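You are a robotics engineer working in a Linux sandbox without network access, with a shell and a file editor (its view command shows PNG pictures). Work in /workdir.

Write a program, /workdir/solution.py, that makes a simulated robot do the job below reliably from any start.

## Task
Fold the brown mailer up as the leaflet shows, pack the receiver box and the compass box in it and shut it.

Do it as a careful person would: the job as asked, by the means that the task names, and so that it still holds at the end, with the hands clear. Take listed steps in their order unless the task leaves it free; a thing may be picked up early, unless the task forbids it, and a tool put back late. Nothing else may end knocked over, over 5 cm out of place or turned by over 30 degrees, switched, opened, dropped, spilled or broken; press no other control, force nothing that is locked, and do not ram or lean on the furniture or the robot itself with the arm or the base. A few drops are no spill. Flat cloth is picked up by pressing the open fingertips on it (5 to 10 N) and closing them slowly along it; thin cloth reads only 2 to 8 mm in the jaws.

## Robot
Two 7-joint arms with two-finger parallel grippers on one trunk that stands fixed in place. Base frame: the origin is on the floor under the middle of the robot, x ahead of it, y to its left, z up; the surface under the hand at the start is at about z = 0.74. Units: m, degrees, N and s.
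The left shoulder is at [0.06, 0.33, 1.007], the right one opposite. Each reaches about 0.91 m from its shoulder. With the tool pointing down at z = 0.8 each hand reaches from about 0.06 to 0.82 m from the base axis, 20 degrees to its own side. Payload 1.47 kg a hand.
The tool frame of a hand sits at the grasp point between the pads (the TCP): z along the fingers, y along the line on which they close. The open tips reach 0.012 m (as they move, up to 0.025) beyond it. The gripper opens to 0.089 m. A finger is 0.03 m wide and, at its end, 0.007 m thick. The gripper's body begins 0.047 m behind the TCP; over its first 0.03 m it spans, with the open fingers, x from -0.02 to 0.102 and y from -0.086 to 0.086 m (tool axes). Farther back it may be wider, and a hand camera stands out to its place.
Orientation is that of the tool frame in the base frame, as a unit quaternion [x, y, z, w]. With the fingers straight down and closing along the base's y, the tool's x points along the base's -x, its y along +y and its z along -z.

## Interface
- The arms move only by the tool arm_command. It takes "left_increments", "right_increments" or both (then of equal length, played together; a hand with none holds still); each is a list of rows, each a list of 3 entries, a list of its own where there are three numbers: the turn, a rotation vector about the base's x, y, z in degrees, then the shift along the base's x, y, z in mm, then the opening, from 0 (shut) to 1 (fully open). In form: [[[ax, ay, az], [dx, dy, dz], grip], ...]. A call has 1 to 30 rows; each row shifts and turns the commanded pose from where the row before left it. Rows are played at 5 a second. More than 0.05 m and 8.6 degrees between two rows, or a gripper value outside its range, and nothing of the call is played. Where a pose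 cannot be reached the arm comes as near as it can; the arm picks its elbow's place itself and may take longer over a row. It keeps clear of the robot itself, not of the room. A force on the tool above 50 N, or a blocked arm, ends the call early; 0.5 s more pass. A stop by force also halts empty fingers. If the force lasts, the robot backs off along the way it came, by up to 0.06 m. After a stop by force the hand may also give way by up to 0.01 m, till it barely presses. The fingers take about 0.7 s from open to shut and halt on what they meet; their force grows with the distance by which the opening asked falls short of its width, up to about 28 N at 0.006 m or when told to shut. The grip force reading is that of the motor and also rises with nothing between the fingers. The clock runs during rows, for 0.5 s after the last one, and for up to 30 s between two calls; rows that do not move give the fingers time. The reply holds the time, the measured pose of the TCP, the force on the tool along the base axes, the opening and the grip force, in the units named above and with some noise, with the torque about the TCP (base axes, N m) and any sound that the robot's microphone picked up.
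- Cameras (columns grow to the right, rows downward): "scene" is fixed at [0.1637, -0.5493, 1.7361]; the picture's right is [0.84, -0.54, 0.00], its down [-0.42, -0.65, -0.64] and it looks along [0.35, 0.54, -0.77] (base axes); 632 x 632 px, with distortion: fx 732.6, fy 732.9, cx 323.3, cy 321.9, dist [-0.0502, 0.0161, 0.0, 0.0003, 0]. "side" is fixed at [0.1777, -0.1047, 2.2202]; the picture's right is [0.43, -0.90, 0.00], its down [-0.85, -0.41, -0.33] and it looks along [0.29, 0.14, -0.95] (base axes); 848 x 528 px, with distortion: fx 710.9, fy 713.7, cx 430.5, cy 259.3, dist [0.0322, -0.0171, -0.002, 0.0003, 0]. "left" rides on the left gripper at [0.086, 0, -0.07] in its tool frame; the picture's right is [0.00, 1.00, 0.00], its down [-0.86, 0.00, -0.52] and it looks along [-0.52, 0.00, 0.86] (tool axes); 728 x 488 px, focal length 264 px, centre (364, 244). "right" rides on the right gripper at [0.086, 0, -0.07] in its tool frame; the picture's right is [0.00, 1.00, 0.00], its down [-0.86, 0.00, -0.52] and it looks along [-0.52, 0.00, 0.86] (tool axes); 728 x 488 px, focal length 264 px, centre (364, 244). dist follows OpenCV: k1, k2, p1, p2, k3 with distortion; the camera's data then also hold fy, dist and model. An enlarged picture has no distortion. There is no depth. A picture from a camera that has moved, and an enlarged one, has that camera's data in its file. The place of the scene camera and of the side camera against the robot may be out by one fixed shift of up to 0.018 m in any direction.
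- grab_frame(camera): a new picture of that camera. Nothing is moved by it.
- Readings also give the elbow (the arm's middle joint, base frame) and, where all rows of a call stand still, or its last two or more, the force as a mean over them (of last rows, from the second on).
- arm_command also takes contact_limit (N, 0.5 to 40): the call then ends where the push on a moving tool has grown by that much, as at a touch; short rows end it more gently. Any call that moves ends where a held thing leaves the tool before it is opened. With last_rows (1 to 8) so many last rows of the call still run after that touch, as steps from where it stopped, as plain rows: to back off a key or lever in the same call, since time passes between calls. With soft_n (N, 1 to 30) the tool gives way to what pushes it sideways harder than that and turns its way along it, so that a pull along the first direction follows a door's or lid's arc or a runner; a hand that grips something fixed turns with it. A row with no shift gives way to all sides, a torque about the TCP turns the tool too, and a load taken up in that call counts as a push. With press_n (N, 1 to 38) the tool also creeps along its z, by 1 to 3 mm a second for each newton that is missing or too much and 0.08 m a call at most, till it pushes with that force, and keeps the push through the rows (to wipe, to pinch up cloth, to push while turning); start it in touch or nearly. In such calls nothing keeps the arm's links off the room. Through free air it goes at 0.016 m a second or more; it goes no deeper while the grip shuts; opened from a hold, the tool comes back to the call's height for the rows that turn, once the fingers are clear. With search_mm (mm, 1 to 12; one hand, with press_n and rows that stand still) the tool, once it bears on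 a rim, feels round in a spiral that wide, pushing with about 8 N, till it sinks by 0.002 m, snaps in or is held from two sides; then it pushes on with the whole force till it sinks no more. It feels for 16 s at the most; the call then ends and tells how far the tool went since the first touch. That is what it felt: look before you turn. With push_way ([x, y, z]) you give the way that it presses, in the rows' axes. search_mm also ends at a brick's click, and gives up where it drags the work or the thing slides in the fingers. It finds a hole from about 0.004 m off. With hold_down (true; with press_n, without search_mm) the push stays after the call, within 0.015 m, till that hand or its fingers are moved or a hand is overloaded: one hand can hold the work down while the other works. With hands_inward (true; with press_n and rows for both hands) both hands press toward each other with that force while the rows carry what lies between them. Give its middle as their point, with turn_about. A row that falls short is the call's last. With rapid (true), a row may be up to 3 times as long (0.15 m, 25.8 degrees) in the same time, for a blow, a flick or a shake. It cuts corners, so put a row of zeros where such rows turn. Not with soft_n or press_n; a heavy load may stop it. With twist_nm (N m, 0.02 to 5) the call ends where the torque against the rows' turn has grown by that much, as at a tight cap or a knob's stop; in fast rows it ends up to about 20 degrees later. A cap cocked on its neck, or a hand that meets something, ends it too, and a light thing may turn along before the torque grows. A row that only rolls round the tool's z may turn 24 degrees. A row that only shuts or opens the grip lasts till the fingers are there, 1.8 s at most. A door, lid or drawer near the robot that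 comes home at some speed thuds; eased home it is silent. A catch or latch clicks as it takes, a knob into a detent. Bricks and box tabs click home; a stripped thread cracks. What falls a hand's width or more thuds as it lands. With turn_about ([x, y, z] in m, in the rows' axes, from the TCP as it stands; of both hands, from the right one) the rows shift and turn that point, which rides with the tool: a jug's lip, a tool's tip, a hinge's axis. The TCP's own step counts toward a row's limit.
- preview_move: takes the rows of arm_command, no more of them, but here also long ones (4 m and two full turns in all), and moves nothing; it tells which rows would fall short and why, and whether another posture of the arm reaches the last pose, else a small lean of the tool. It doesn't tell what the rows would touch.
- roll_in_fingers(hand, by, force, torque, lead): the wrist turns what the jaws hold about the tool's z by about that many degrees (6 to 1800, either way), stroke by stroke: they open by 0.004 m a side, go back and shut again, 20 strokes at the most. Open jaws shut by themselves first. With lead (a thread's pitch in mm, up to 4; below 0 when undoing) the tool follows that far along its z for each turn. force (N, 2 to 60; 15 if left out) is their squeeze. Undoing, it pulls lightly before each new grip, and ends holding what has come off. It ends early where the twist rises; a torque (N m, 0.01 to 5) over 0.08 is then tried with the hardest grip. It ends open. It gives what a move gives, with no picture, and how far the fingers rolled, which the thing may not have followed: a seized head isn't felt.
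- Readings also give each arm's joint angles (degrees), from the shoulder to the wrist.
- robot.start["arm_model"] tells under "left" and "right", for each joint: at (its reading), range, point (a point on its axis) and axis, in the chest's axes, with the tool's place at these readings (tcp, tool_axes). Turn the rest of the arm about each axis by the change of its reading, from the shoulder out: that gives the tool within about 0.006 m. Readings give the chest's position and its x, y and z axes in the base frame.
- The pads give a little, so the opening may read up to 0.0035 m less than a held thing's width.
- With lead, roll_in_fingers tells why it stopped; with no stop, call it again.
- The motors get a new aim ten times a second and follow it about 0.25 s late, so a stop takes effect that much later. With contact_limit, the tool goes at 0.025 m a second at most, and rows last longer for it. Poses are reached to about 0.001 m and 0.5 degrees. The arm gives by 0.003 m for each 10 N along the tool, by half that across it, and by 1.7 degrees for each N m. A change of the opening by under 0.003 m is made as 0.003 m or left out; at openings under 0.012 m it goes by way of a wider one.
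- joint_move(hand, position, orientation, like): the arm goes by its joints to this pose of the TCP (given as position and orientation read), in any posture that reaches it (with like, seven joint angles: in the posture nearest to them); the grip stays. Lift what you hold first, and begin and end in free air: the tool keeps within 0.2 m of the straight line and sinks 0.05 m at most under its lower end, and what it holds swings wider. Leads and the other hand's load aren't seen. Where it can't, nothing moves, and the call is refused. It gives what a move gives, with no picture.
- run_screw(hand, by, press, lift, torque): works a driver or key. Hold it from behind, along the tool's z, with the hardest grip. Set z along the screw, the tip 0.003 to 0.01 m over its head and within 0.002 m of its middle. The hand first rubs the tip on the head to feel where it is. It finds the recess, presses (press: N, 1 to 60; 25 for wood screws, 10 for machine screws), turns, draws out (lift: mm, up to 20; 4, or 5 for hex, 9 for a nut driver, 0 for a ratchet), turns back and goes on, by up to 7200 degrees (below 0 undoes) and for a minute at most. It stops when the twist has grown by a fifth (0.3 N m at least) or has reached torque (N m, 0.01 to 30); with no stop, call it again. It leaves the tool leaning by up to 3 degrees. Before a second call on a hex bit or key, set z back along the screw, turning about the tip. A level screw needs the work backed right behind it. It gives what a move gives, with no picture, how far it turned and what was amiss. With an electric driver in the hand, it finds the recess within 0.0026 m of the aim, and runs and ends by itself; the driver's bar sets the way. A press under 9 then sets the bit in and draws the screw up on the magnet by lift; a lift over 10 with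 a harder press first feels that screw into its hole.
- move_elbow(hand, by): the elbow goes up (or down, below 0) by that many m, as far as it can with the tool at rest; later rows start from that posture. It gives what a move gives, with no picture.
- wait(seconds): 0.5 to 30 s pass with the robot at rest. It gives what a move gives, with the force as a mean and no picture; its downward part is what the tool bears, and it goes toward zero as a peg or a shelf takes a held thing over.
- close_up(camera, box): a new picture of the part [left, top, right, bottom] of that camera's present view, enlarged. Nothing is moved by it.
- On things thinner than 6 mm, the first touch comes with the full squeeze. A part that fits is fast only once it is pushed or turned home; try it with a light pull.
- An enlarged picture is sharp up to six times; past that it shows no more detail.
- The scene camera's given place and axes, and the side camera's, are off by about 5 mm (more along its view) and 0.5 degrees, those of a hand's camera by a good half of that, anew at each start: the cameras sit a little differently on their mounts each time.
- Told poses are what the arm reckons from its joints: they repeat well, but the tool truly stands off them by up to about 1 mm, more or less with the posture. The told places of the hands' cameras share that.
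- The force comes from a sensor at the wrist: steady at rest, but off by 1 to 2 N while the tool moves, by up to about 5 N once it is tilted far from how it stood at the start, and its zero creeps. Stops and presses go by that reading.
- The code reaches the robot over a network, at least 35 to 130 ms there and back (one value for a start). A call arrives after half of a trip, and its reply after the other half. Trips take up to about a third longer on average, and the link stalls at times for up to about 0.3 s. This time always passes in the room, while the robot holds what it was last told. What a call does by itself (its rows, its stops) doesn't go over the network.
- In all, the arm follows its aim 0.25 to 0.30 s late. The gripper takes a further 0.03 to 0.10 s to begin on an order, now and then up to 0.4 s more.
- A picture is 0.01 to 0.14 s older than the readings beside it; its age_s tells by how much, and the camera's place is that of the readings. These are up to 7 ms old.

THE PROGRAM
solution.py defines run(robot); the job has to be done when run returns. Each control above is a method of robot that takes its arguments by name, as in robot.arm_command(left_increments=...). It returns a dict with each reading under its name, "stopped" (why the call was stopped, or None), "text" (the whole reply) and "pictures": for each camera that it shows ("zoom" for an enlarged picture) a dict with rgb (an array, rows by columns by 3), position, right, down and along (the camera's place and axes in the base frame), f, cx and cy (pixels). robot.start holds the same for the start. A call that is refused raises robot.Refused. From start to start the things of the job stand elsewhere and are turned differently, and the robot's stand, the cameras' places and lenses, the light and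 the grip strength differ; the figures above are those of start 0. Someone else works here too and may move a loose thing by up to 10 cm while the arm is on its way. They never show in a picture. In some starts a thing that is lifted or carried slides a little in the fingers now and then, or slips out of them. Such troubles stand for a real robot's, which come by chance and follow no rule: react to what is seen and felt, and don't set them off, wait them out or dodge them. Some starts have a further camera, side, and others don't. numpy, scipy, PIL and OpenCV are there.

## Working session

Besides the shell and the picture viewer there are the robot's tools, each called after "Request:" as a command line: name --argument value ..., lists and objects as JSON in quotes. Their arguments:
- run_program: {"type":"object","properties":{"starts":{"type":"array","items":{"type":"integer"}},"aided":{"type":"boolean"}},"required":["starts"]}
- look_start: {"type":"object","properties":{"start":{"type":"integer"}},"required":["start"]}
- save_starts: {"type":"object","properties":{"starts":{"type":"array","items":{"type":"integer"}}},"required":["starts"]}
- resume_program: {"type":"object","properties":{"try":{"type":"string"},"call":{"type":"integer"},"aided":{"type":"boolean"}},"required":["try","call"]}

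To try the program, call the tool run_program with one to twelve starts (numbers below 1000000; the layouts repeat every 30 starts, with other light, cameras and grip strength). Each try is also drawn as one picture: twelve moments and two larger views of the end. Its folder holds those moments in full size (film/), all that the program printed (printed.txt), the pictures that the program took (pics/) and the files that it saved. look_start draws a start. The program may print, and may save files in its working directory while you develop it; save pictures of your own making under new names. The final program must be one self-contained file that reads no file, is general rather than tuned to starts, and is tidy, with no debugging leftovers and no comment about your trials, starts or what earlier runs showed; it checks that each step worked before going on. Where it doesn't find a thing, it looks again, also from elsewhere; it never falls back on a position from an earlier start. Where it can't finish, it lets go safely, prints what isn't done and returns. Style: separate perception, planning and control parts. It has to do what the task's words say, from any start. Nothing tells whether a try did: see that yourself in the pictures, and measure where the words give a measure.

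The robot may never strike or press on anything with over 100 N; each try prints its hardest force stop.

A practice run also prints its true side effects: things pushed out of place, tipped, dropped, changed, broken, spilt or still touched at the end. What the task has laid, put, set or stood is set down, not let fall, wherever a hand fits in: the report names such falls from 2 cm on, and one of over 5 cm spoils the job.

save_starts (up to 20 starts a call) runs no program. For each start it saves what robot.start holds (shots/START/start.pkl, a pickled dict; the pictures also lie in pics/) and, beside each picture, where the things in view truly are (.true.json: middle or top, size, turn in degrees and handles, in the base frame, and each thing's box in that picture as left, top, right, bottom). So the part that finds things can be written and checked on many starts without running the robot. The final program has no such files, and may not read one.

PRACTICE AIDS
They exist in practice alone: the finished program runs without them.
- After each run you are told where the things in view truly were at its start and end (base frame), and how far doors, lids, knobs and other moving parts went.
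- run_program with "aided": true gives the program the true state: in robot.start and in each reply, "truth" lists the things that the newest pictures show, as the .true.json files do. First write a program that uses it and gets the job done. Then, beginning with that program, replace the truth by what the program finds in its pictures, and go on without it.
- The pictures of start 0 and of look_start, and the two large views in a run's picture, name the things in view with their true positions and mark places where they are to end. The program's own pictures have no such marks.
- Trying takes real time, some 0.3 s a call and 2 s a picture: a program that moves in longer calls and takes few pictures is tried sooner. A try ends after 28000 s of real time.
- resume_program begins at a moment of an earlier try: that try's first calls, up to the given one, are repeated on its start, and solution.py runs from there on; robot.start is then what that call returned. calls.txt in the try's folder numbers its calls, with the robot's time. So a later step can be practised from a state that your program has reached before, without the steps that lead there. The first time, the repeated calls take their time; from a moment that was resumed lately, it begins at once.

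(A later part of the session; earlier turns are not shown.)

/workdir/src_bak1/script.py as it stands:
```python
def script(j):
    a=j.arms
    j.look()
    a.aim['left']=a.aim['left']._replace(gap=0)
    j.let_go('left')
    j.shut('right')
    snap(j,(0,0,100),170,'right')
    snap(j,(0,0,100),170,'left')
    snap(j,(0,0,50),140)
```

```bash
cd /workdir; ls; wc -l src/*; cat b.sh; cat src/a_geometry.py
```

```text
__pycache__
b.sh
dev
pics
runs
shots
solution.py
src
src_bak1
start0
util_truth.py
  110 src/a_geometry.py
  318 src/b_perception.py
  338 src/c_plan.py
  225 src/d_control.py
  388 src/e_job.py
    0 src/script.py
   79 src/z_dev.py
 1458 total
#!/bin/bash
# builds a development solution.py from src and the script on stdin; with a step file, resumes from it
cd /workdir; cat > src/script.py; cat src/a_geometry.py src/b_*.py src/c_plan.py src/d_control.py src/e_job.py src/z_dev.py src/script.py > solution.py 2>/dev/null
if [ -n "$1" ]; then python3 - "$1" >> solution.py <<'PY'
import sys,zlib,base64,pickle
b=open(sys.argv[1],'rb').read(); print('SAVED =',repr(base64.b64encode(zlib.compress(b)).decode())); print('call',pickle.loads(b)['n'],file=sys.stderr)
PY
fi
python3 -m py_compile solution.py
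"""Folds the brown mailer, packs the receiver box and the compass box, and shuts it.

Lengths are in mm, angles in degrees and forces in N. The mailer's own frame lies on the
table under the middle of its base: x along the long side, y toward the lid, z up.
"""
from collections import namedtuple
from functools import partial
from itertools import product

import cv2
import numpy as np
from scipy.optimize import least_squares
from scipy.spatial.transform import Rotation

# ======================================================================================
# Geometry
# ======================================================================================

X, Y, UP = np.eye(3)
HANDS = ("left", "right")
SIDE = {"left": -1, "right": 1}
OUTWARD = {"left": Y, "right": -Y}
OTHER = {"left": "right", "right": "left"}
TABLE = 740.0
JAW = 88.9
CAMERA_PLACE, CAMERA_TILT = np.array([86.0, 0, -70]), 31.2

CARD = 3.0
HALF_LENGTH, HALF_WIDTH = 93.2, 56.5
WALL = 59.0
EAR_X, WING_X = 90.0, 82.0
WALL_TOP, INNER_WALL = 6.8, 55.0
LID, TUCK = 109.5, 52.0
LID_CREASE = np.array([0, HALF_WIDTH, CARD / 2 + WALL])

Pose = namedtuple("Pose", "p R gap")


class Trouble(Exception):
    """A step has not worked."""


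def sin(a):
    return np.sin(np.radians(a))


def cos(a):
    return np.cos(np.radians(a))


def vec(*v):
    return np.array(v, float)


def unit(v):
    return np.asarray(v, float) / np.linalg.norm(v)


def wrap(a, period=360):
    return (a + period / 2) % period - period / 2


def turn(axis, angle):
    return Rotation.from_rotvec(unit(axis) * angle, degrees=True).as_matrix()


def turn_between(R0, R1):
    return Rotation.from_matrix(R1 @ R0.T).as_rotvec(degrees=True)


def steps(a, b, size):
    return np.linspace(a, b, int(np.ceil(abs(b - a) / size)) + 1)


def shifted(pose, by):
    return pose._replace(p=pose.p + by)


def swung(pose, point, axis, angle):
    """The pose turned about the line through point along axis."""
    R = turn(axis, angle)
    return Pose(point + R @ (pose.p - point), R @ pose.R, pose.gap)


def mirrored(pose, side):
    """A pose planned for the mailer's left side, for the given side."""
    if side < 0:
        return pose
    flip = np.diag([-1.0, 1, 1])
    return Pose(flip @ pose.p, flip @ pose.R @ np.diag([1.0, -1, 1]), pose.gap)


class Place:
    """Where a thing lies, how it is turned, and how high it is over the table."""

    def __init__(self, x, y, yaw, height=0.0):
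        self.x, self.y, self.yaw, self.height = float(x), float(y), float(yaw), height
        self.origin, self.R = vec(x, y, TABLE + height), turn(UP, yaw)

    def point(self, p):
        return self.origin + np.asarray(p, float) @ self.R.T

    def local(self, p):
        return (np.asarray(p, float) - self.origin) @ self.R

    def pose(self, pose):
        return Pose(self.point(pose.p), self.R @ pose.R, pose.gap)

    def moved(self, x, y, yaw=0.0, height=0.0):
        return Place(*self.point((x, y, 0))[:2], self.yaw + yaw, self.height + height)
```

```bash
cd /workdir; cat src/b_perception.py
```

```text
# ======================================================================================
# Perception: the things' outlines are fitted to the hand cameras' pictures
# ======================================================================================

Panel = namedtuple("Panel", "parent hinge outward outline")
Shape = namedtuple("Shape", "panels thickness tint")
State = namedtuple("State", "place angles")
Fit = namedtuple("Fit", "state found share")


def both_halves(*half):
    return np.array([*half, *[(-x, y) for x, y in reversed(half)]], float)


def strip(x0, x1, y0, y1):
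    return np.array([(x0, -y0), (x1, -y1), (x1, y1), (x0, y0)], float)


def mailer_panels():
    panels = {
        "base": Panel(None, 0, None, strip(-HALF_LENGTH, HALF_LENGTH, HALF_WIDTH, HALF_WIDTH)),
        "front": Panel("base", HALF_WIDTH, -Y, both_halves((90, -56.5), (90, -115.2), (11, -115.2), (9, -109), (4, -105))),
        "back": Panel("base", HALF_WIDTH, Y, both_halves((90, 56.5), (90, 115.5))),
        "lid": Panel("back", HALF_WIDTH + WALL, Y, both_halves((82, 115.5), (82, 225))),
        "tuck": Panel("lid", HALF_WIDTH + WALL + LID, Y, both_halves((76.5, 225), (76.5, 257), (74.5, 266), (66, 274), (55, 277))),
    }
    ear = np.array([(90, 58), (138, 58), (142, 63), (142, 97), (116, 111), (90, 113)], float)
    wing = np.array([(82, 218), (131.3, 200.5), (131.3, 164), (121, 147), (108, 132), (94, 121.5), (82, 118)], float)
    top, inner = HALF_LENGTH + WALL, HALF_LENGTH + WALL + WALL_TOP
    tabbed = both_halves((53.5, inner), (50.5, 215.5), (40, 215.5), (38, 218.3), (21, 218.3), (19, 215.5))[:, ::-1]
    for hand, side in SIDE.items():
        for name, parent, hinge, outline in (
                ("front ear", "front", EAR_X, ear * (1, -1)), ("back ear", "back", EAR_X, ear), ("wing", "lid", WING_X, wing),
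                ("wall", "base", HALF_LENGTH, strip(HALF_LENGTH, top, 57, 57)),
                ("top", hand + " wall", top, strip(top, inner, 53.5, 53.5)),
                ("inner", hand + " top", inner, tabbed)):
            panels[f"{hand} {name}"] = Panel(parent, hinge, X * side, outline * (side, 1))
    return panels


def box_shape(length, width, height, tint):
    return Shape({"base": Panel(None, 0, None, strip(-length / 2, length / 2, width / 2, width / 2))}, height, tint)


MAILER = Shape(mailer_panels(), CARD, vec(0.20, -0.26))
BOX_WIDTH = {"receiver": 45, "compass": 52}
BOXES = {"receiver": box_shape(75, BOX_WIDTH["receiver"], 16, vec(-0.10, 0.16)),
         "compass": box_shape(56, BOX_WIDTH["compass"], 17, vec(0.2, -0.025))}


def panel_frames(shape, state):
    """For each panel, the turn and the shift that bring it from the flat blank to where it is."""
    frames = {}
    for name, panel in shape.panels.items():
        R, t = frames[panel.parent] if panel.parent else (state.place.R, state.place.origin)
        if state.angles.get(name):
            crease = panel.outward * panel.hinge + UP * CARD / 2
            fold = turn(np.cross(panel.outward, UP), state.angles[name])
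            R, t = R @ fold, t + R @ (crease - fold @ crease)
        frames[name] = R, t
    return frames


def faces(shape, state):
    """The polygons that bound the thing."""
    for name, (R, t) in panel_frames(shape, state).items():
        outline = shape.panels[name].outline
        under = np.c_[outline, np.zeros(len(outline))] @ R.T + t
        over = under + R[:, 2] * shape.thickness
        yield under
        yield over
        yield from np.stack([under, over, np.roll(over, 1, 0), np.roll(under, 1, 0)], axis=1)


def rim(shape, spacing):
    """Points round each panel's two faces in the flat blank: panel numbers, points and tangents."""
    numbers, points, tangents = [], [], []
    for number, panel in enumerate(shape.panels.values()):
        for a, b in zip(panel.outline, np.roll(panel.outline, 1, 0)):
            count = round(np.linalg.norm(b - a) / spacing)
            for share, z in product((np.arange(count) + 0.5) / max(count, 1), (0, shape.thickness)):
                numbers.append(number)
                points.append((*(a + share * (b - a)), z))
                tangents.append((*unit(b - a), 0))
    return np.array(numbers), np.array(points), np.array(tangents)


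def posed(shape, state, numbers, points):
    R, t = map(np.array, zip(*panel_frames(shape, state).values()))
    return np.einsum("nij,nj->ni", R[numbers], points) + t[numbers]


def sampled(image, pixels):
    """The image's values at these places, zero outside it."""
    flat = pixels.reshape(len(pixels), -1, 2).astype(np.float32)
    return cv2.remap(image, flat, None, cv2.INTER_LINEAR).reshape(pixels.shape[:-1])


class Camera:
    """What is known of a hand's camera: how it sits on its mount, and the table's colour in it."""

    def __init__(self):
        self.mount, self.table = np.zeros(6), None


class View:
    """One picture. Colours are taken as log ratios against the table's, which light and shade leave alone."""

    def __init__(self, picture, camera, bodies):
        self.camera, self.f = camera, picture["f"]
        self.centre = vec(picture["cx"], picture["cy"]) - 0.5
        self.eye = np.array(picture["position"]) * 1000
        self.axes = Rotation.from_matrix([picture[axis] for axis in ("right", "down", "along")]).as_matrix()
        logs = np.log(cv2.GaussianBlur(picture["rgb"].astype(np.float32), (0, 0), 0.6) + 4)
        light, colour = logs[..., 1], logs[..., ::2] - logs[..., 1:2]
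        ground = self.ground(light.shape)
        self.known = (light > 3) & ~self.hidden(light.shape, bodies)
        if camera.table is None:
            middle = self.known & (np.abs(ground[..., :2] - (650, 0)) < (170, 450)).all(axis=2) & (light > 4)
            camera.table = self.commonest(colour[middle]), np.median(light[middle])
        table, brightness = camera.table
        for reach in (0.07, 0.04):
            near = self.known & (light > brightness - 0.7) & (np.linalg.norm(colour - table, axis=2) < reach)
            table = colour[near].mean(axis=0) if near.sum() > 3000 else table
        self.colour, self.light = colour - np.float32(table), light - brightness

    @staticmethod
    def commonest(colours):
        counts, reds, blues = np.histogram2d(*colours.T, bins=30, range=((-0.18, 0.12), (-0.25, 0.05)))
        red, blue = np.unravel_index(cv2.GaussianBlur(counts, (0, 0), 1.5).argmax(), counts.shape)
        return vec(reds[red], blues[blue]) + 0.005

    def frame(self, mount=None):
        mount = self.camera.mount if mount is None else mount
        return self.eye + mount[:3] @ self.axes, Rotation.from_rotvec(mount[3:], degrees=True).as_matrix() @ self.axes

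    def project(self, points, mount=None):
        """The points' pixels and depths."""
        eye, axes = self.frame(mount)
        local = (points - eye) @ axes.T
        depth = np.maximum(local[..., 2], 20)
        return self.centre + self.f * local[..., :2] / depth[..., None], depth

    def ground(self, size):
        """Where each pixel's ray meets the table's plane."""
        eye, axes = self.frame()
        rows, columns = np.indices(size)
        rays = np.dstack([(columns - self.centre[0]) / self.f, (rows - self.centre[1]) / self.f, np.ones(size)]) @ axes
        return eye + rays * ((eye[2] - TABLE) / np.maximum(-rays[..., 2:], 1e-3))

    def hidden(self, size, bodies):
        """The pixels that the hand's own shut fingers or the given spheres cover."""
        mask = np.zeros(size, np.uint8)
        cv2.fillPoly(mask, [np.int32(both_halves((22, 22), (50, 100), (120, 160), (200, 175), (300, 250)) + self.centre)], 1)
        for pixel, depth, radius in zip(*self.project(bodies[:, :3]), bodies[:, 3]):
            if depth > radius:
                cv2.circle(mask, tuple(map(int, pixel)), int(self.f * radius / depth), 1, -1)
        return mask > 0

    def confined(self, edge):
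        """This view without what lies before the table's edge, where the floor may look like card."""
        self.known &= self.ground(self.known.shape)[..., 0] > edge + 5
        return self

    def bare(self):
        """Where the table itself shows."""
        smooth = cv2.GaussianBlur(self.colour, (0, 0), 1)
        return np.float32(self.known & (np.linalg.norm(smooth, axis=2) < 0.05) & (self.light > -0.9))

    def evidence(self, tint):
        """1 where the colour is that of a thing of this tint, -1 where it is not, 0 where nothing can be told."""
        share = self.colour @ np.float32(tint / (tint @ tint))
        stray = np.abs(self.colour @ np.float32(unit((-tint[1], tint[0]))))
        share[stray > 0.05 + 0.45 * np.linalg.norm(tint) * np.abs(share)] = 0
        return np.clip(2 * share - 1, -1, 1) * self.known

    def silhouette(self, shape, state, scale=1):
        mask = np.zeros(np.multiply(self.known.shape, scale), np.uint8)
        for face in faces(shape, state):
            pixels = (self.project(face)[0] + 0.5) * scale - 0.5
            cv2.fillPoly(mask, [np.int32(pixels * 16)], 1, shift=4)
        return mask

    def contour(self, shape, state, spacing=5):
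        """The points of the rim that lie on the thing's outline, with their pixels and outward normals."""
        numbers, points, tangents = rim(shape, spacing)
        pixels = self.project(posed(shape, state, numbers, points))[0]
        along = self.project(posed(shape, state, numbers, points + tangents))[0] - pixels
        normals = along[:, ::-1] * (1, -1) / np.maximum(np.linalg.norm(along, axis=1, keepdims=True), 1e-6)
        probes = pixels[:, None] + normals[:, None] * vec(-4, -2, -0.6, 0.6, 2, 4)[:, None]
        covered = sampled(np.float32(self.silhouette(shape, state, 3)), (probes + 0.5) * 3 - 0.5) > 0.5
        outward = covered[:, 1:3].all(axis=1) & ~covered[:, 3:].any(axis=1)
        inward = covered[:, 3:5].all(axis=1) & ~covered[:, :3].any(axis=1)
        normals[inward] *= -1
        keep = outward | inward
        return numbers[keep], points[keep], pixels[keep], normals[keep]


def find_edges(evidence, pixels, normals, reach):
    """How far along each normal the thing ends, whether it was found to, and whether that could be told."""
    offsets = np.arange(-reach - 3, reach + 3.1, 0.5)
    profiles = sampled(evidence, pixels[:, None] + normals[:, None] * offsets[:, None])
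    windows = np.lib.stride_tricks.sliding_window_view(profiles, 13, axis=1)
    drops = windows[..., :6].mean(axis=2) - windows[..., 7:].mean(axis=2)
    best = (drops - 0.02 * np.abs(offsets[6:-6])).argmax(axis=1)
    rows = np.arange(len(best))
    where = offsets[best + 6] + windows[rows, best, 3:10].sum(axis=1) / 4
    return where, drops[rows, best] > 1.2, (windows[:, 2 * reach] != 0).all(axis=1)


def fit_outline(views, shape, state, loose=(), calibrate=False, reaches=(10, 5, 3, 3)):
    """Refines the thing's place, its loose creases and, if asked, the cameras' mounts."""
    cameras = list(dict.fromkeys(view.camera for view in views)) if calibrate else []
    evidence = [view.evidence(shape.tint) for view in views]
    prior = np.r_[state.place.x, state.place.y, state.place.yaw, 0, [state.angles.get(name, 0) for name in loose], np.zeros(6 * len(cameras))]
    spread = np.r_[30, 30, 10, 0.1, [3] * len(loose), [0.7, 0.7, 1.5, 0.08, 0.08, 0.08] * len(cameras)]
    values = np.r_[prior[:4 + len(loose)], *(camera.mount for camera in cameras)]

    def unpack(v):
        return State(Place(*v[:3], state.place.height), {**state.angles, **dict(zip(loose, v[4:]))}), dict(zip(cameras, v[4 + len(loose):].reshape(-1, 6)))

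    def misfit(v):
        guess, mounts = unpack(v)
        errors = [(v - prior) / spread]
        for view, numbers, points, normals, edges in matches:
            pixels = view.project(posed(shape, guess, numbers, points), mounts.get(view.camera))[0]
            error = ((pixels - edges) * normals).sum(axis=1) + v[3]
            errors.append(error / (1 + (2 * error / reach) ** 2) ** 0.35)
        return np.concatenate(errors)

    for reach in reaches:
        matches, tested = [], 0
        for view, image in zip(views, evidence):
            numbers, points, pixels, normals = view.contour(shape, unpack(values)[0])
            if len(numbers):
                where, found, told = find_edges(image, pixels, normals, reach)
                matches.append((view, numbers[found], points[found], normals[found], (pixels + normals * where[:, None])[found]))
                tested += (found | told).sum()
        values = least_squares(misfit, values, x_scale=np.minimum(spread, 1), max_nfev=6).x
        for camera, mount in unpack(values)[1].items():
            camera.mount = mount
    close = int((np.abs(misfit(values)[len(values):]) < 1.2).sum())
    return Fit(unpack(values)[0], close, close / max(tested, 1))


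def search_place(views, shape, state, span, yaw_span, step):
    """The place within these spans at which the thing's outline suits the pictures best."""
    size = max(np.abs(panel.outline).max() for panel in shape.panels.values())
    shifts = np.array([(x, y, 0) for x in steps(-span[0], span[0], step) for y in steps(-span[1], span[1], step)])
    yaws = steps(-yaw_span, yaw_span, np.degrees(1.3 * step / size))
    scores = np.zeros((len(yaws), len(shifts)))
    for view in views:
        numbers, points, _, normals = view.contour(shape, state, size / 14)
        if not len(numbers):
            continue
        image, middles = view.evidence(shape.tint), posed(shape, state, numbers, points) - state.place.origin
        outward = normals @ view.frame()[1][:2] * step * 0.8
        for score, yaw in zip(scores, yaws):
            for side in (-1, 1):
                probes = (middles + side * outward) @ turn(UP, yaw).T + state.place.origin
                score -= side * sampled(image, view.project(shifts[:, None] + probes)[0]).sum(axis=1)
    yaw, shift = np.unravel_index(scores.argmax(), scores.shape)
    return state._replace(place=Place(*(state.place.origin + shifts[shift])[:2], state.place.yaw + yaws[yaw], state.place.height))


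def search_table(views, shape, size):
    """The thing's state, from a search round the largest patch of its colour."""
    reach = Table.GRID[:150, 35:-35] + UP * shape.thickness
    seen = np.max([sampled(view.evidence(shape.tint), view.project(reach)[0]) for view in views], axis=0)
    patch = cv2.GaussianBlur(np.maximum(seen, 0), (0, 0), size / 3 / Table.CELL)
    start = State(Place(*reach.reshape(-1, 3)[patch.argmax(), :2], 0), {})
    return search_place(views, shape, start, (size / 2, size / 2), 180, 3 + size / 25)


def search_angle(views, shape, state, name, angles):
    """The one of these angles at which the crease suits the pictures best."""
    evidence = [view.evidence(shape.tint) for view in views]

    def score(angle):
        guess = state._replace(angles={**state.angles, name: angle})
        return sum(image[view.silhouette(shape, guess) > 0].sum() for view, image in zip(views, evidence))
    return max(angles, key=score)


class Table:
    """A map of the table top from above."""
    CELL = 4.0
    GRID = np.stack(np.meshgrid(np.arange(200, 1000, CELL), np.arange(-700, 700, CELL), [TABLE], indexing="ij"), -1)[:, :, 0]

    def __init__(self, views):
        self.bare = np.max([sampled(view.bare(), view.project(self.GRID)[0]) for view in views], axis=0) > 0.6
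        rows = self.bare[:, np.abs(self.GRID[0, :, 1]) < 420].sum(axis=1)
        rise = np.convolve(rows, (1, 1, 1, 0, -1, -1, -1), "same")
        self.edge = self.GRID[np.argmax(rise[:90]), 0, 0]

    def cells(self, points):
        return np.int32(np.round((np.asarray(points)[..., 1::-1] - self.GRID[0, 0, 1::-1]) / self.CELL))

    def cover(self, polygons):
        mask = np.zeros(self.bare.shape, np.uint8)
        for polygon in polygons:
            cv2.fillPoly(mask, [self.cells(polygon)], 1)
        return mask > 0

    def distance(self, mask):
        """For each cell, how far the nearest cell of the mask is."""
        return cv2.distanceTransform(np.uint8(~mask), cv2.DIST_L2, 5) * self.CELL

    def at(self, values, points):
        return sampled(values, self.cells(points)[:, None])[:, 0]

    def clear(self, things):
        """Notes that these things may be moved: what else is not bare table is in the way."""
        movable = self.distance(self.cover(face for thing in things for face in faces(*thing))) < 14
        taken = ~self.bare & ~movable & (self.GRID[..., 0] > self.edge + 8)
        self.room = self.distance(cv2.morphologyEx(np.uint8(taken), cv2.MORPH_OPEN, np.ones((3, 3))) > 0)
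```

```bash
cd /workdir; cat src/c_plan.py
```

```text
# ======================================================================================
# Planning: the arms' postures, and the fingers' paths in the mailer's frame
# ======================================================================================

HAND_SHAPE = [((0, 0, 8), (0, 0, -25), 16), ((0, -36, -45), (0, 36, -45), 17), ((0, -25, -72), (0, 25, -72), 28),
              ((0, 0, -105), (0, 0, -260), 48), ((40, 0, -120), (92, 0, -85), 18), ((-35, 0, -100), (-35, 0, -115), 22)]


BOX_ROOM = 55
Block = namedtuple("Block", "place low high")


def clearance(spheres, block):
    """The least distance between a set of spheres and a block."""
    centres = block.place.local(spheres[:, :3])
    return (np.linalg.norm(centres - np.clip(centres, block.low, block.high), axis=1) - spheres[:, 3]).min()


class Kinematics:
    """One arm's joints."""

    def __init__(self, start, hand):
        model, chest = start["arm_model"][hand], np.array(start["chest position"]) * 1000
        frame = np.array(start["chest axes"]).T
        self.side, self.zero, self.range = SIDE[hand], np.array(model["at"]), np.array(model["range"])
        self.points = np.array(model["point"]) @ frame.T * 1000 + chest
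        self.axes = np.array([frame @ unit(a) for a in model["axis"]])
        self.tcp = frame @ np.array(model["tcp"]) * 1000 + chest
        self.tool = Rotation.from_matrix(frame @ np.array(model["tool_axes"]).T).as_matrix()

    def forward(self, q):
        """The tool's place and axes, and a point on each joint's axis with that axis."""
        turns = Rotation.from_rotvec(self.axes * np.radians(q - self.zero)[:, None]).as_matrix()
        R, t, points, axes = np.eye(3), np.zeros(3), np.empty((7, 3)), np.empty((7, 3))
        for i in range(7):
            points[i], axes[i] = R @ self.points[i] + t, R @ self.axes[i]
            R = R @ turns[i]
            t = points[i] - R @ self.points[i]
        return R @ self.tcp + t, R @ self.tool, points, axes

    def inverse(self, pose, q, relax=0):
        """Joint angles near q for the pose, or None. The first relax steps untwist the arm."""
        q = np.array(q, float)
        for step in range(relax + 15):
            p, R, points, axes = self.forward(q)
            error = np.r_[(pose.p - p) / 300, np.radians(turn_between(R, pose.R))]
            if step >= relax and np.linalg.norm(error) < 1e-3:
                return q
            J = np.vstack([np.cross(axes, p - points).T / 300, axes.T])
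            inverse = J.T @ np.linalg.inv(J @ J.T + 1e-4 * np.eye(6))
            dq = inverse @ error
            if step < relax:
                dq -= (np.eye(7) - inverse @ J) @ np.radians(q * vec(0, 0, 0.3, 0, 0.09, 0, 0.03))
            dq *= min(1, 0.4 / np.abs(dq).max())
            q = np.clip(q + np.degrees(dq), self.range[:, 0] + 2, self.range[:, 1] - 2)
        return None

    def body(self, q):
        """Spheres (x, y, z, radius) that cover the arm and its shut hand."""
        p, R, points, axes = self.forward(q)
        elbow, wrist, across = points[3], points[5], axes[5] * self.side
        bend = wrist - axes[4] * np.sign(axes[4] @ (wrist - elbow)) * 180
        links = [(points[1], elbow, 62), (elbow, bend, 50), (bend, wrist - across * 70, 42),
                 (wrist - across * 70, wrist + across * 10, 48), (wrist, p - R[:, 2] * 260, 50)]
        links += [(p + R @ a, p + R @ b, r) for a, b, r in HAND_SHAPE]
        return np.array([[*c, r] for a, b, r in links for c in np.linspace(a, b, 6)])

    def strain(self, q):
        margin = np.minimum(q - self.range[:, 0], self.range[:, 1] - q)
        return abs(q[2]) + 0.3 * abs(q[4]) + 0.2 * abs(q[6]) + 4 * np.maximum(0, 25 - margin).sum()

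    def posture(self, poses):
        """(strain, joint angles) of the easiest posture from which all the poses can be followed."""
        away = poses[0].p - self.points[0]
        bearing = np.degrees(np.arctan2(away[1], away[0])) * self.side
        best = np.inf, None
        for (twist, bend), roll in product(((0, 60), (-80, 60), (80, 60), (-130, -60), (130, -60)), (0, -120, 120)):
            first = q = self.inverse(poses[0], (bearing, 20, 0, 80, twist, bend, roll), relax=25)
            worst = 0
            for pose in poses:
                q = None if q is None or worst > best[0] else self.inverse(pose, q)
                worst = np.inf if q is None else max(worst, self.strain(q))
            if worst < best[0]:
                best = worst, first
        return best

    def detour(self, here, q_here, there, q_there, blocks):
        """How far both ends of a move by the joints have to draw back to keep it clear of the blocks,
        and the joint angles at its end."""
        best = -np.inf, np.zeros(3), q_there
        for distance in (0, 70, 140, 210, 280):
            away = (UP * 0.8 - Y * self.side * 0.6) * distance
            q0, q1 = self.inverse(shifted(here, away), q_here), self.inverse(shifted(there, away), q_there)
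            if q0 is None or q1 is None:
                break
            swept = np.vstack([self.body(q) for q in np.linspace(q0, q1, 20)])
            room = min(clearance(swept, block) for block in blocks)
            if room > best[0]:
                best = room, away, q1
            if room > 25:
                break
        return best[1:]


def tip_depth(gap):
    """How far the fingertips reach beyond the TCP at this opening."""
    return np.sqrt(55 ** 2 - (gap / 2 - 9) ** 2) - 30.2


def aimed(wrist, camera):
    """Tool axes for the directions from the fingertips to the wrist and to the camera's side."""
    z = -unit(wrist)
    x = unit(camera - z * (camera @ z))
    return np.column_stack([x, np.cross(z, x), z])


def leaning(toward, angle):
    return UP * cos(angle) + unit(toward) * sin(angle)


def tips_at(point, R, gap=0.0, offset=(0, 0, 0)):
    """The pose that puts the middle of the fingertips, plus an offset in tool axes, at the point."""
    return Pose(point - R @ (vec(0, 0, tip_depth(gap)) + offset), R, gap)


def touching(point, normal, R):
    """The pose in which the shut fingertips, pushing along normal, touch a plane at the point."""
    corners = np.array([(x, y, -4) for x in (-12, 12) for y in (-6.5, 6.5)])
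    n = R.T @ normal
    reach = corners @ n
    weights = np.exp((reach - reach.max()) / 2)
    corner = weights @ corners / weights.sum()
    return tips_at(point, R, 0.0, corner + n * (reach.max() - corner @ n + 4 * np.hypot(n[0], n[2])))


def viewpoint(eye, target, up):
    """The pose in which the hand's camera looks from eye at target, with up at the picture's top."""
    along = unit(target - eye)
    R = aimed(-along, up) @ turn(Y, CAMERA_TILT)
    return Pose(eye - R @ CAMERA_PLACE, R, 0.0)


def flap_axes(outward, angle):
    """Along a flap that is raised by angle, and the way it goes on."""
    return outward * cos(angle) + UP * sin(angle), UP * cos(angle) - outward * sin(angle)


def edge_lift(angle, radius, camera):
    """The fingers' flat side, leaning over the front wall's edge, carries that edge up by friction."""
    R = aimed(leaning(Y, 6), camera)
    along, ahead = flap_axes(-Y, angle)
    edge = vec(0, -HALF_WIDTH, CARD / 2) + along * radius - ahead * CARD / 2
    return tips_at(edge, R, 0.0, (0, 6.5 * np.sign(R[:, 1] @ Y), 0))


def flap_push(hinge, outward, length, angle, lean, depth, gap=0.0):
    """The fingers' narrow side pushes a flap up: first on its edge, then on its face."""
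    R = aimed(leaning(outward, lean), outward)
    along, ahead = flap_axes(outward, angle)
    if angle < 90 - lean:
        pose = tips_at(hinge + along * length - ahead * CARD / 2, R, gap, (-16, 0, -4 - depth))
    else:
        pose = tips_at(hinge + along * (length - depth) - ahead * (4 + CARD / 2), R, gap, (-12, 0, -4))
    floor = touching(UP, -UP, R).p[2]
    return shifted(pose, UP * max(0, floor - pose.p[2]))


def front_wall_push(angle):
    return flap_push(vec(0, -HALF_WIDTH, CARD / 2), -Y, WALL, angle,
                     np.interp(angle, (20, 60), (22, 30)), np.interp(angle, (20, 40, 90, 120), (6, 20, 20, 12)), 24.0)


def front_wall_pinch(x, lean, angle=90, gap=0.0):
    """The jaws astride the front wall, from the left; the wall stands at angle."""
    pose = tips_at(vec(x, -HALF_WIDTH, 30), aimed(leaning(-X, lean), X))._replace(gap=gap)
    return swung(pose, vec(0, -HALF_WIDTH, CARD / 2), X, 90 - angle)


def card_press(x, y, wrist, gap=0.0):
    """The fingertips on the flat card, leaning over their narrow side."""
    pose = touching(vec(x, y, CARD), -UP, aimed(wrist, wrist * vec(1, 1, 0)))
    return Pose(pose.p + pose.R[:, 2] * (tip_depth(0) - tip_depth(gap)), pose.R, gap)


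def lid_push(angle, overlap=25):
    """The fingers lie under the lid's left wing and swing the lid and the back wall forward."""
    along, ahead = flap_axes(Y, angle)
    wrist = leaning(-X, 60)
    crossing = vec(-128, HALF_WIDTH, CARD / 2) + along * 126.5 - ahead * 20
    pose = tips_at(crossing - wrist * 25 / sin(60), aimed(wrist, UP))
    floor = touching(UP * 2, -UP, pose.R).p[2]
    return shifted(pose, UP * max(0, floor - pose.p[2]) + X * (overlap - 25))


def lid_press(angle):
    """The fingertips press on the lid near its hinge and overfold the back wall."""
    along, ahead = flap_axes(Y, angle)
    return touching(vec(-66, HALF_WIDTH, CARD / 2) + along * 88 - ahead * CARD / 2, ahead, aimed(vec(-0.75, 0.3, 0.6), UP))


def corner_push(hinge, inward, angle, radius, R):
    """The fingertips swing a flap that points to the left round an upright crease."""
    along, ahead = -X * cos(angle) + inward * sin(angle), X * sin(angle) + inward * cos(angle)
    return touching(hinge + along * radius - ahead * CARD / 2, ahead, R)


def ear_push(end, angle, wall):
    """Folds in the left ear of the front wall (end -1) or the back wall (end 1)."""
    rise, inward = flap_axes(end * Y, wall)
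    R = aimed(leaning(-X, 50) - Y * (0.15 if end > 0 else 0), -Y)
    return corner_push(vec(-EAR_X, end * HALF_WIDTH, CARD / 2) + rise * 22, inward, angle, 40, R)


def wall_pinch(y, height, lean, gap=0.0):
    """The jaws astride the left ears or the finished left wall."""
    return tips_at(vec(-EAR_X, y, height), aimed(leaning(-Y, lean), -Y))._replace(gap=gap)


def side_wall_lift(angle):
    """The right-hand finger's back lies under the left side wall's end and raises it."""
    along, ahead = flap_axes(-X, angle)
    lean, reach = np.interp(angle, (45, 90), (40, 30)), WALL + WALL_TOP + INNER_WALL
    R, gap = aimed(leaning(-X, lean), -Y), 14.0
    inward = np.sign(R[:, 1] @ X)
    depth = np.interp(angle, (20, 45), (15, 18))
    hinge = vec(-HALF_LENGTH, -28, CARD / 2) - ahead * CARD / 2
    if angle < 90 - lean:
        pose = tips_at(hinge + along * reach, R, gap, (0, inward * (gap / 2 + 10), -depth))
    else:
        pose = tips_at(hinge + along * (reach - depth), R, gap, (0, inward * (gap / 2 + 6.5), 0))
    floor = tips_at(UP * 2, R, gap, (0, -inward * (gap / 2 + 6.5), 0)).p[2]
    return shifted(pose, UP * max(0, floor - pose.p[2]))


def side_wall_roll(angle):
    """One finger rolls the left inner wall over by angle while the other backs the outer wall."""
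    fold = vec(-HALF_LENGTH, -28, CARD / 2 + WALL)
    top = min(angle, 90)
    hinge = fold + (UP * cos(top) + X * sin(top)) * WALL_TOP
    along, ahead = UP * cos(angle) + X * sin(angle), X * cos(angle) - UP * sin(angle)
    contact = hinge + along * np.interp(angle, (0, 90, 120, 160), (37, 35, 37, 46)) - ahead * CARD / 2
    lean = np.interp(angle, (0, 90, 160), (30, 20, -5))
    R = aimed(leaning(-X, lean), -Y)
    inward = np.sign(R[:, 1] @ X)
    edge = np.interp(angle, (60, 80), (6.5, 0))
    back = -HALF_LENGTH - np.interp(angle, (80, 110, 145, 160), (10, CARD / 2, CARD / 2, 5))
    gap = max(14.0 if angle < 90 else 0.0, (contact[0] - back) / cos(lean) - edge)
    return tips_at(contact, R, gap, (0, inward * (gap / 2 + edge), 0))


def wall_top_press(height):
    return tips_at(vec(-88, -15, height), aimed(UP, -Y))


def box_grasp(place, width):
    """The jaws shut across a box that stands at this place."""
    return tips_at(place.point(UP * 6), aimed(UP, place.R @ X), width)._replace(gap=0.0)


def lid_axes(angle):
    """Along the lid, and the way it shuts; at 0 it stands upright."""
    return flap_axes(Y, 90 + angle)


def tuck_pinch(angle, lid=0.0, gap=0.0):
    """The jaws on the tuck flap's left end."""
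    along, _ = lid_axes(lid + angle)
    crease = LID_CREASE + lid_axes(lid)[0] * LID
    return tips_at(crease + along * 27 - X * 48, aimed(-X, -along))._replace(gap=gap)


def wing_push(angle, lid):
    """Folds in the left wing of the lid."""
    rise, inward = lid_axes(lid)
    return corner_push(LID_CREASE - X * WING_X + rise * 60, inward, angle, 35, aimed(leaning(-X, 80), -Y))


def wall_press():
    """The fingers lie on the left wall's top, clear of the wing."""
    R = aimed(leaning(-X, 68), -Y)
    return tips_at(vec(-90, -12, WALL + CARD), R, 0.0, (0, -6.5 * np.sign(R[:, 1] @ UP), 0))


def lid_shut(lid, tuck=None, reach=38.0, lean=0.0, gap=85.0, camera=X):
    """The rear fingertip bears on the lid; with tuck, the front one folds the tuck flap that far."""
    along, ahead = lid_axes(lid)
    crease = LID_CREASE + along * LID - X * 12
    rear = crease - along * reach - ahead * CARD / 2
    if tuck is not None:
        along, ahead = lid_axes(lid + tuck)
        gap, lean = np.linalg.norm(crease + along * reach - ahead * CARD / 2 - rear), lid + tuck / 2 - 90
    R = aimed(leaning(-Y, lean), camera)
    return tips_at(rear, R, gap, (0, np.sign(R[:, 1] @ Y) * gap / 2, 0))


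def drag_way(start, goal):
    """The places that the mailer passes: first it is slid, then it is turned."""
    slide = np.linspace((start.x, start.y), (goal.x, goal.y), 6)
    return [Place(x, y, start.yaw) for x, y in slide] + \
           [Place(goal.x, goal.y, start.yaw + a) for a in steps(0, wrap(goal.yaw - start.yaw), 10)[1:]]


def patch(place, x0, x1, y0, y1):
    return place.point([(x0, y0, 0), (x1, y0, 0), (x1, y1, 0), (x0, y1, 0)])


def needed_ground(start, goal):
    """The parts of the table that the mailer and the fingers sweep."""
    blank = [face for face in faces(MAILER, State(Place(0, 0, 0), {})) if np.ptp(face[:, 2]) == 0]
    ground = [place.point(face) for place in drag_way(start, goal) for face in blank]
    return ground + [patch(start, -45, 45, -180, -110), patch(goal, -270, -120, 150, 220), patch(goal, -330, 330, -60, 5)]


def folding_place(table, start, boxes):
    """Where to lay the blank: front wall toward the robot, clear of what is on the table."""
    outline = np.vstack([np.c_[panel.outline, np.zeros(len(panel.outline))] for panel in MAILER.panels.values()])

    def cost(goal):
        points = np.vstack([place.point(outline) for place in drag_way(start, goal)[2:]])
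        crowded = max(0, 24 - table.at(table.room, points).min())
        free = table.distance(table.cover(needed_ground(start, goal)))
        in_the_way = sum(table.at(free, [box.origin])[0] < BOX_ROOM for box in boxes)
        return 40 * crowded + 60 * in_the_way + abs(goal.y) + 0.4 * abs(goal.x - 490) + max(0, table.edge + 90 - goal.x)
    return min((Place(table.edge + x, y, -90) for x in (58, 70, 85, 100, 120) for y in range(-75, 76, 25)), key=cost)


def parking_place(table, ground, box, hand):
    """The nearest spot on the hand's side where the box is out of the way, or None if it is so already."""
    free = table.distance(table.cover(ground))
    if table.at(free, [box.origin])[0] >= BOX_ROOM:
        return None
    shoulder = vec(60, 0, TABLE) + OUTWARD[hand] * 330
    short = np.maximum(0, BOX_ROOM + 20 - free) + np.maximum(0, 75 - table.room) + np.maximum(0, table.edge + 65 - table.GRID[..., 0])
    far = np.maximum(0, np.linalg.norm(table.GRID - shoulder, axis=2) - 680)
    cost = 20 * (short + far) + np.linalg.norm(table.GRID - box.origin, axis=2)
    return Place(*table.GRID.reshape(-1, 3)[cost.argmin(), :2], box.yaw)
```

```bash
cd /workdir; cat src/d_control.py
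```

```text
# ======================================================================================
# Control
# ======================================================================================

class Arms:
    """Moves the hands through poses in the base frame and keeps the newest readings."""

    def __init__(self, robot):
        self.robot, self.reading = robot, robot.start
        self.aim = {hand: self.pose(hand) for hand in HANDS}
        self.zero = {hand: np.zeros(3) for hand in HANDS}
        self.model = {hand: Kinematics(robot.start, hand) for hand in HANDS}
        self.clicks = 0

    def pose(self, hand):
        r = self.reading
        return Pose(np.array(r[hand + "_position"]) * 1000,
                    Rotation.from_quat(r[hand + "_orientation"]).as_matrix(), r[hand + "_opening"] * 1000)

    def force(self, hand):
        return self.reading[hand + "_force"] - self.zero[hand]

    def joints(self, hand):
        return np.array(self.reading[hand + "_joint angles"])

    def call(self, name, **arguments):
        try:
            self.reading = getattr(self.robot, name)(**arguments)
        except self.robot.Refused as refusal:
            raise Trouble(f"the robot refused {name}: {refusal}") from None
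        self.clicks += sum(line.count("click") for line in self.reading["text"].splitlines() if line.startswith("heard"))

    def body(self, hand):
        return self.model[hand].body(self.joints(hand))

    def picture(self, hand):
        self.wait(0.5)
        return self.robot.grab_frame(camera=hand)["pictures"][hand]

    def resume(self, hand):
        self.aim[hand] = self.pose(hand)._replace(gap=self.aim[hand].gap)

    @staticmethod
    def rows(last, poses, pace):
        """The path cut into steps that are no longer than pace."""
        for goal in poses:
            twist = turn_between(last.R, goal.R)
            count = int(np.ceil(max(np.linalg.norm(goal.p - last.p) / pace, np.linalg.norm(twist) / min(8, pace), 1e-6)))
            for t in np.arange(1, count + 1) / count:
                yield Pose(last.p + t * (goal.p - last.p), Rotation.from_rotvec(twist * t, degrees=True).as_matrix() @ last.R,
                           last.gap + t * (goal.gap - last.gap))
            last = goal

    def follow(self, hand, poses, pace=25, settle=0, **options):
        """Plays the path; tells whether it was played to its end."""
        rows = list(self.rows(self.aim[hand], poses, pace))
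        rows += rows[-1:] * settle
        while rows:
            batch, rows, increments = rows[:30], rows[30:], []
            for pose in batch:
                old, self.aim[hand] = self.aim[hand], pose
                increments.append([turn_between(old.R, pose.R).round(4).tolist(), (pose.p - old.p).round(3).tolist(),
                                   float(np.clip(pose.gap / JAW, 0, 1))])
            self.call("arm_command", **{hand + "_increments": increments}, **options)
            if self.reading["stopped"] or "out of reach" in self.reading["text"]:
                self.resume(hand)
                if "held thing left" not in (self.reading["stopped"] or ""):
                    return False
                reached = int(np.argmin([np.linalg.norm(pose.p - self.aim[hand].p) for pose in batch]))
                rows = list(self.rows(self.aim[hand], batch[reached:] + rows, pace))
        return True

    def move(self, hand, *poses, **options):
        if not self.follow(hand, poses, **options):
            raise Trouble(f"the {hand} hand was stopped: {self.reading['stopped'] or 'out of reach'}")

    def shift(self, hand, by, **options):
        self.move(hand, shifted(self.aim[hand], by), **options)

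    def grip(self, hand, gap):
        self.move(hand, self.aim[hand]._replace(gap=gap), settle=2)

    def pinch(self, hand, least, most):
        """Shuts the jaws on something whose thickness lies between these."""
        self.grip(hand, 0)
        if not least <= self.pose(hand).gap <= most:
            raise Trouble(f"the {hand} jaws shut to {self.pose(hand).gap:.1f} mm")

    def travel(self, hand, poses, blocks):
        """Goes by the joints, round the blocks, to the first pose, in a posture that suits all of them."""
        model, goal = self.model[hand], poses[0]
        _, q = model.posture(poses)
        if q is None:
            raise Trouble(f"the {hand} arm cannot reach")
        away, q = model.detour(self.pose(hand), self.joints(hand), goal, q, blocks)
        if away.any():
            self.shift(hand, away, pace=45)
        if abs(goal.gap - self.aim[hand].gap) > 1:
            self.grip(hand, goal.gap)
        self.call("joint_move", hand=hand, position=((goal.p + away) / 1000).tolist(),
                  orientation=Rotation.from_matrix(goal.R).as_quat().tolist(), like=q.tolist())
        self.resume(hand)
        if away.any():
            self.move(hand, goal, pace=45)

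    def tare(self, hand):
        self.move(hand, self.aim[hand], settle=2)
        self.zero[hand] = self.zero[hand] + self.force(hand)

    def bear(self, hand, force):
        """One step toward feeling this force on the tool."""
        self.shift(hand, (self.force(hand) - force) * vec(0.5, 0.5, 0.45), pace=2, settle=2)

    def relax(self, hand):
        """Takes the load off the arm where it stands."""
        self.move(hand, shifted(self.pose(hand), -UP)._replace(gap=self.aim[hand].gap), pace=4, settle=1)

    def wait(self, seconds):
        self.call("wait", seconds=seconds)


class Eyes:
    """Takes the hands' cameras to where they see, and keeps what is known of the things."""

    def __init__(self, arms):
        self.arms, self.cameras = arms, {hand: Camera() for hand in HANDS}
        self.table, self.mailer, self.boxes, self.loose = None, None, {}, set()

    def blocks(self):
        """What a travelling arm has to keep clear of."""
        blocks = [Block(Place(0, 0, 0), vec(300, -2000, -50), vec(2000, 2000, 0))]
        if self.mailer:
            height = 225 if self.mailer.angles.get("back") else 65
            blocks.append(Block(self.mailer.place, vec(-140, -70, 0), vec(140, 75, height)))
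        return blocks

    def expect(self, angles, loose=True):
        """Notes creases that have been folded; the loose ones are measured anew at each look."""
        self.mailer = self.mailer._replace(angles={**self.mailer.angles, **angles})
        self.loose = self.loose | set(angles) if loose else self.loose - set(angles)

    def stand_by(self, hand):
        pose = Pose(vec(420, 0, TABLE + 260) + OUTWARD[hand] * 400, aimed(UP, X), 0.0)
        if np.linalg.norm(self.arms.aim[hand].p - pose.p) > 20:
            self.arms.travel(hand, [pose], self.blocks())

    def view(self, hand, eye=None, target=None, up=X):
        """A picture from eye, or from where the hand is."""
        if eye is not None:
            self.arms.travel(hand, [viewpoint(eye, target, up)], self.blocks())
        return View(self.arms.picture(hand), self.cameras[hand], self.arms.body(OTHER[hand]))

    def overviews(self):
        """More and more pictures of the whole table."""
        views = []
        for ahead, aside in ((540, 240), (460, 170), (580, 340)):
            for hand in HANDS:
                spot = vec(ahead, 0, TABLE) + OUTWARD[hand] * aside
                views.append(self.view(hand, spot + UP * 450, spot - OUTWARD[hand] * 70))
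            self.table = self.table or Table(views)
            yield [view.confined(self.table.edge) for view in views]

    def survey(self):
        """Finds the table's edge, the blank and the boxes, and sets the cameras right by the blank."""
        for views in self.overviews():
            blank = fit_outline(views, MAILER, search_table(views, MAILER, 240))
            boxes = {name: fit_outline(views, shape, search_table(views, shape, 50), reaches=(5, 3, 3)) for name, shape in BOXES.items()}
            log('survey', blank, *boxes.values())
            if all(fit.share > 0.4 and fit.found > 20 for fit in (blank, *boxes.values())):
                break
        else:
            raise Trouble("the blank and both boxes were not found")
        self.mailer, self.boxes = blank.state, {name: fit.state.place for name, fit in boxes.items()}
        self.table.clear([(MAILER, self.mailer), *((BOXES[name], fit.state) for name, fit in boxes.items())])
        middle = self.mailer.place.point((0, 50, 0))
        for hand in HANDS:
            out = OUTWARD[hand]
            self.stand_by(OTHER[hand])
            views.append(self.view(hand, middle + out * 90 + UP * 330, middle + out * 70, unit(X * 0.2 - out)))
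            views.append(self.view(hand, middle - X * 30 + out * 40 + UP * 300, middle - X * 60, unit(X + out * 0.6)))
        fit = fit_outline([view.confined(self.table.edge) for view in views], MAILER, self.mailer, calibrate=True)
        self.mailer = fit.state
        log('calibrated', fit)

    def find_mailer(self, hand, unsure=None):
        """Measures the mailer's place and its loose creases. Unsure creases may stand at any of the given angles."""
        for eye, target in ((vec(-60, 130, 300), vec(-30, 40, 0)), (vec(-110, 200, 260), vec(-50, 60, 0)), (vec(-20, 200, 380), vec(0, 80, 0))):
            mirror, origin = vec(1, OUTWARD[hand][1], 1), self.mailer.place.origin
            views = [self.view(hand, origin + eye * mirror, origin + target * mirror).confined(self.table.edge)]
            for moved in (False, True):
                state = search_place(views, MAILER, self.mailer, (120, 120), 40, 12) if moved else self.mailer
                for name in MAILER.panels:
                    if name in (unsure or {}) or name in self.loose & {"front", "back"}:
                        angles = (unsure or {}).get(name, state.angles.get(name, 0) + steps(-16, 16, 4))
                        state = state._replace(angles={**state.angles, name: search_angle(views, MAILER, state, name, angles)})
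                fit = fit_outline(views, MAILER, state, sorted(self.loose | set(unsure or ())))
                log('look', fit, hand, views)
                if fit.share > 0.7 and fit.found > 50:
                    self.mailer = fit.state
                    self.loose |= set(unsure or ())
                    return
        raise Trouble("the mailer was not found")

    def fit_box(self, views, name, place, span):
        """The box's place within span of this one, or None."""
        shape = BOXES[name]
        state = search_place(views, shape, State(place, {}), (span, span), 90, 6)
        fit = fit_outline(views, shape, state, reaches=(8, 4, 3))
        log(name, fit)
        return fit.state.place if fit.share > 0.5 and fit.found > 12 else None

    def find_box(self, hand, name):
        """Looks at the box from close by; if it has gone, over the whole table first."""
        overviews = self.overviews()
        for _ in range(3):
            spot = self.boxes[name].origin
            view = self.view(hand, spot + vec(-30, 0, 290), spot - X * 60)
            place = self.fit_box([view.confined(self.table.edge)], name, self.boxes[name], 120)
            if place:
                self.boxes[name] = place
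                return place
            self.boxes[name] = search_table(next(overviews), BOXES[name], 50).place
        raise Trouble(f"the {name} box was not found")
```

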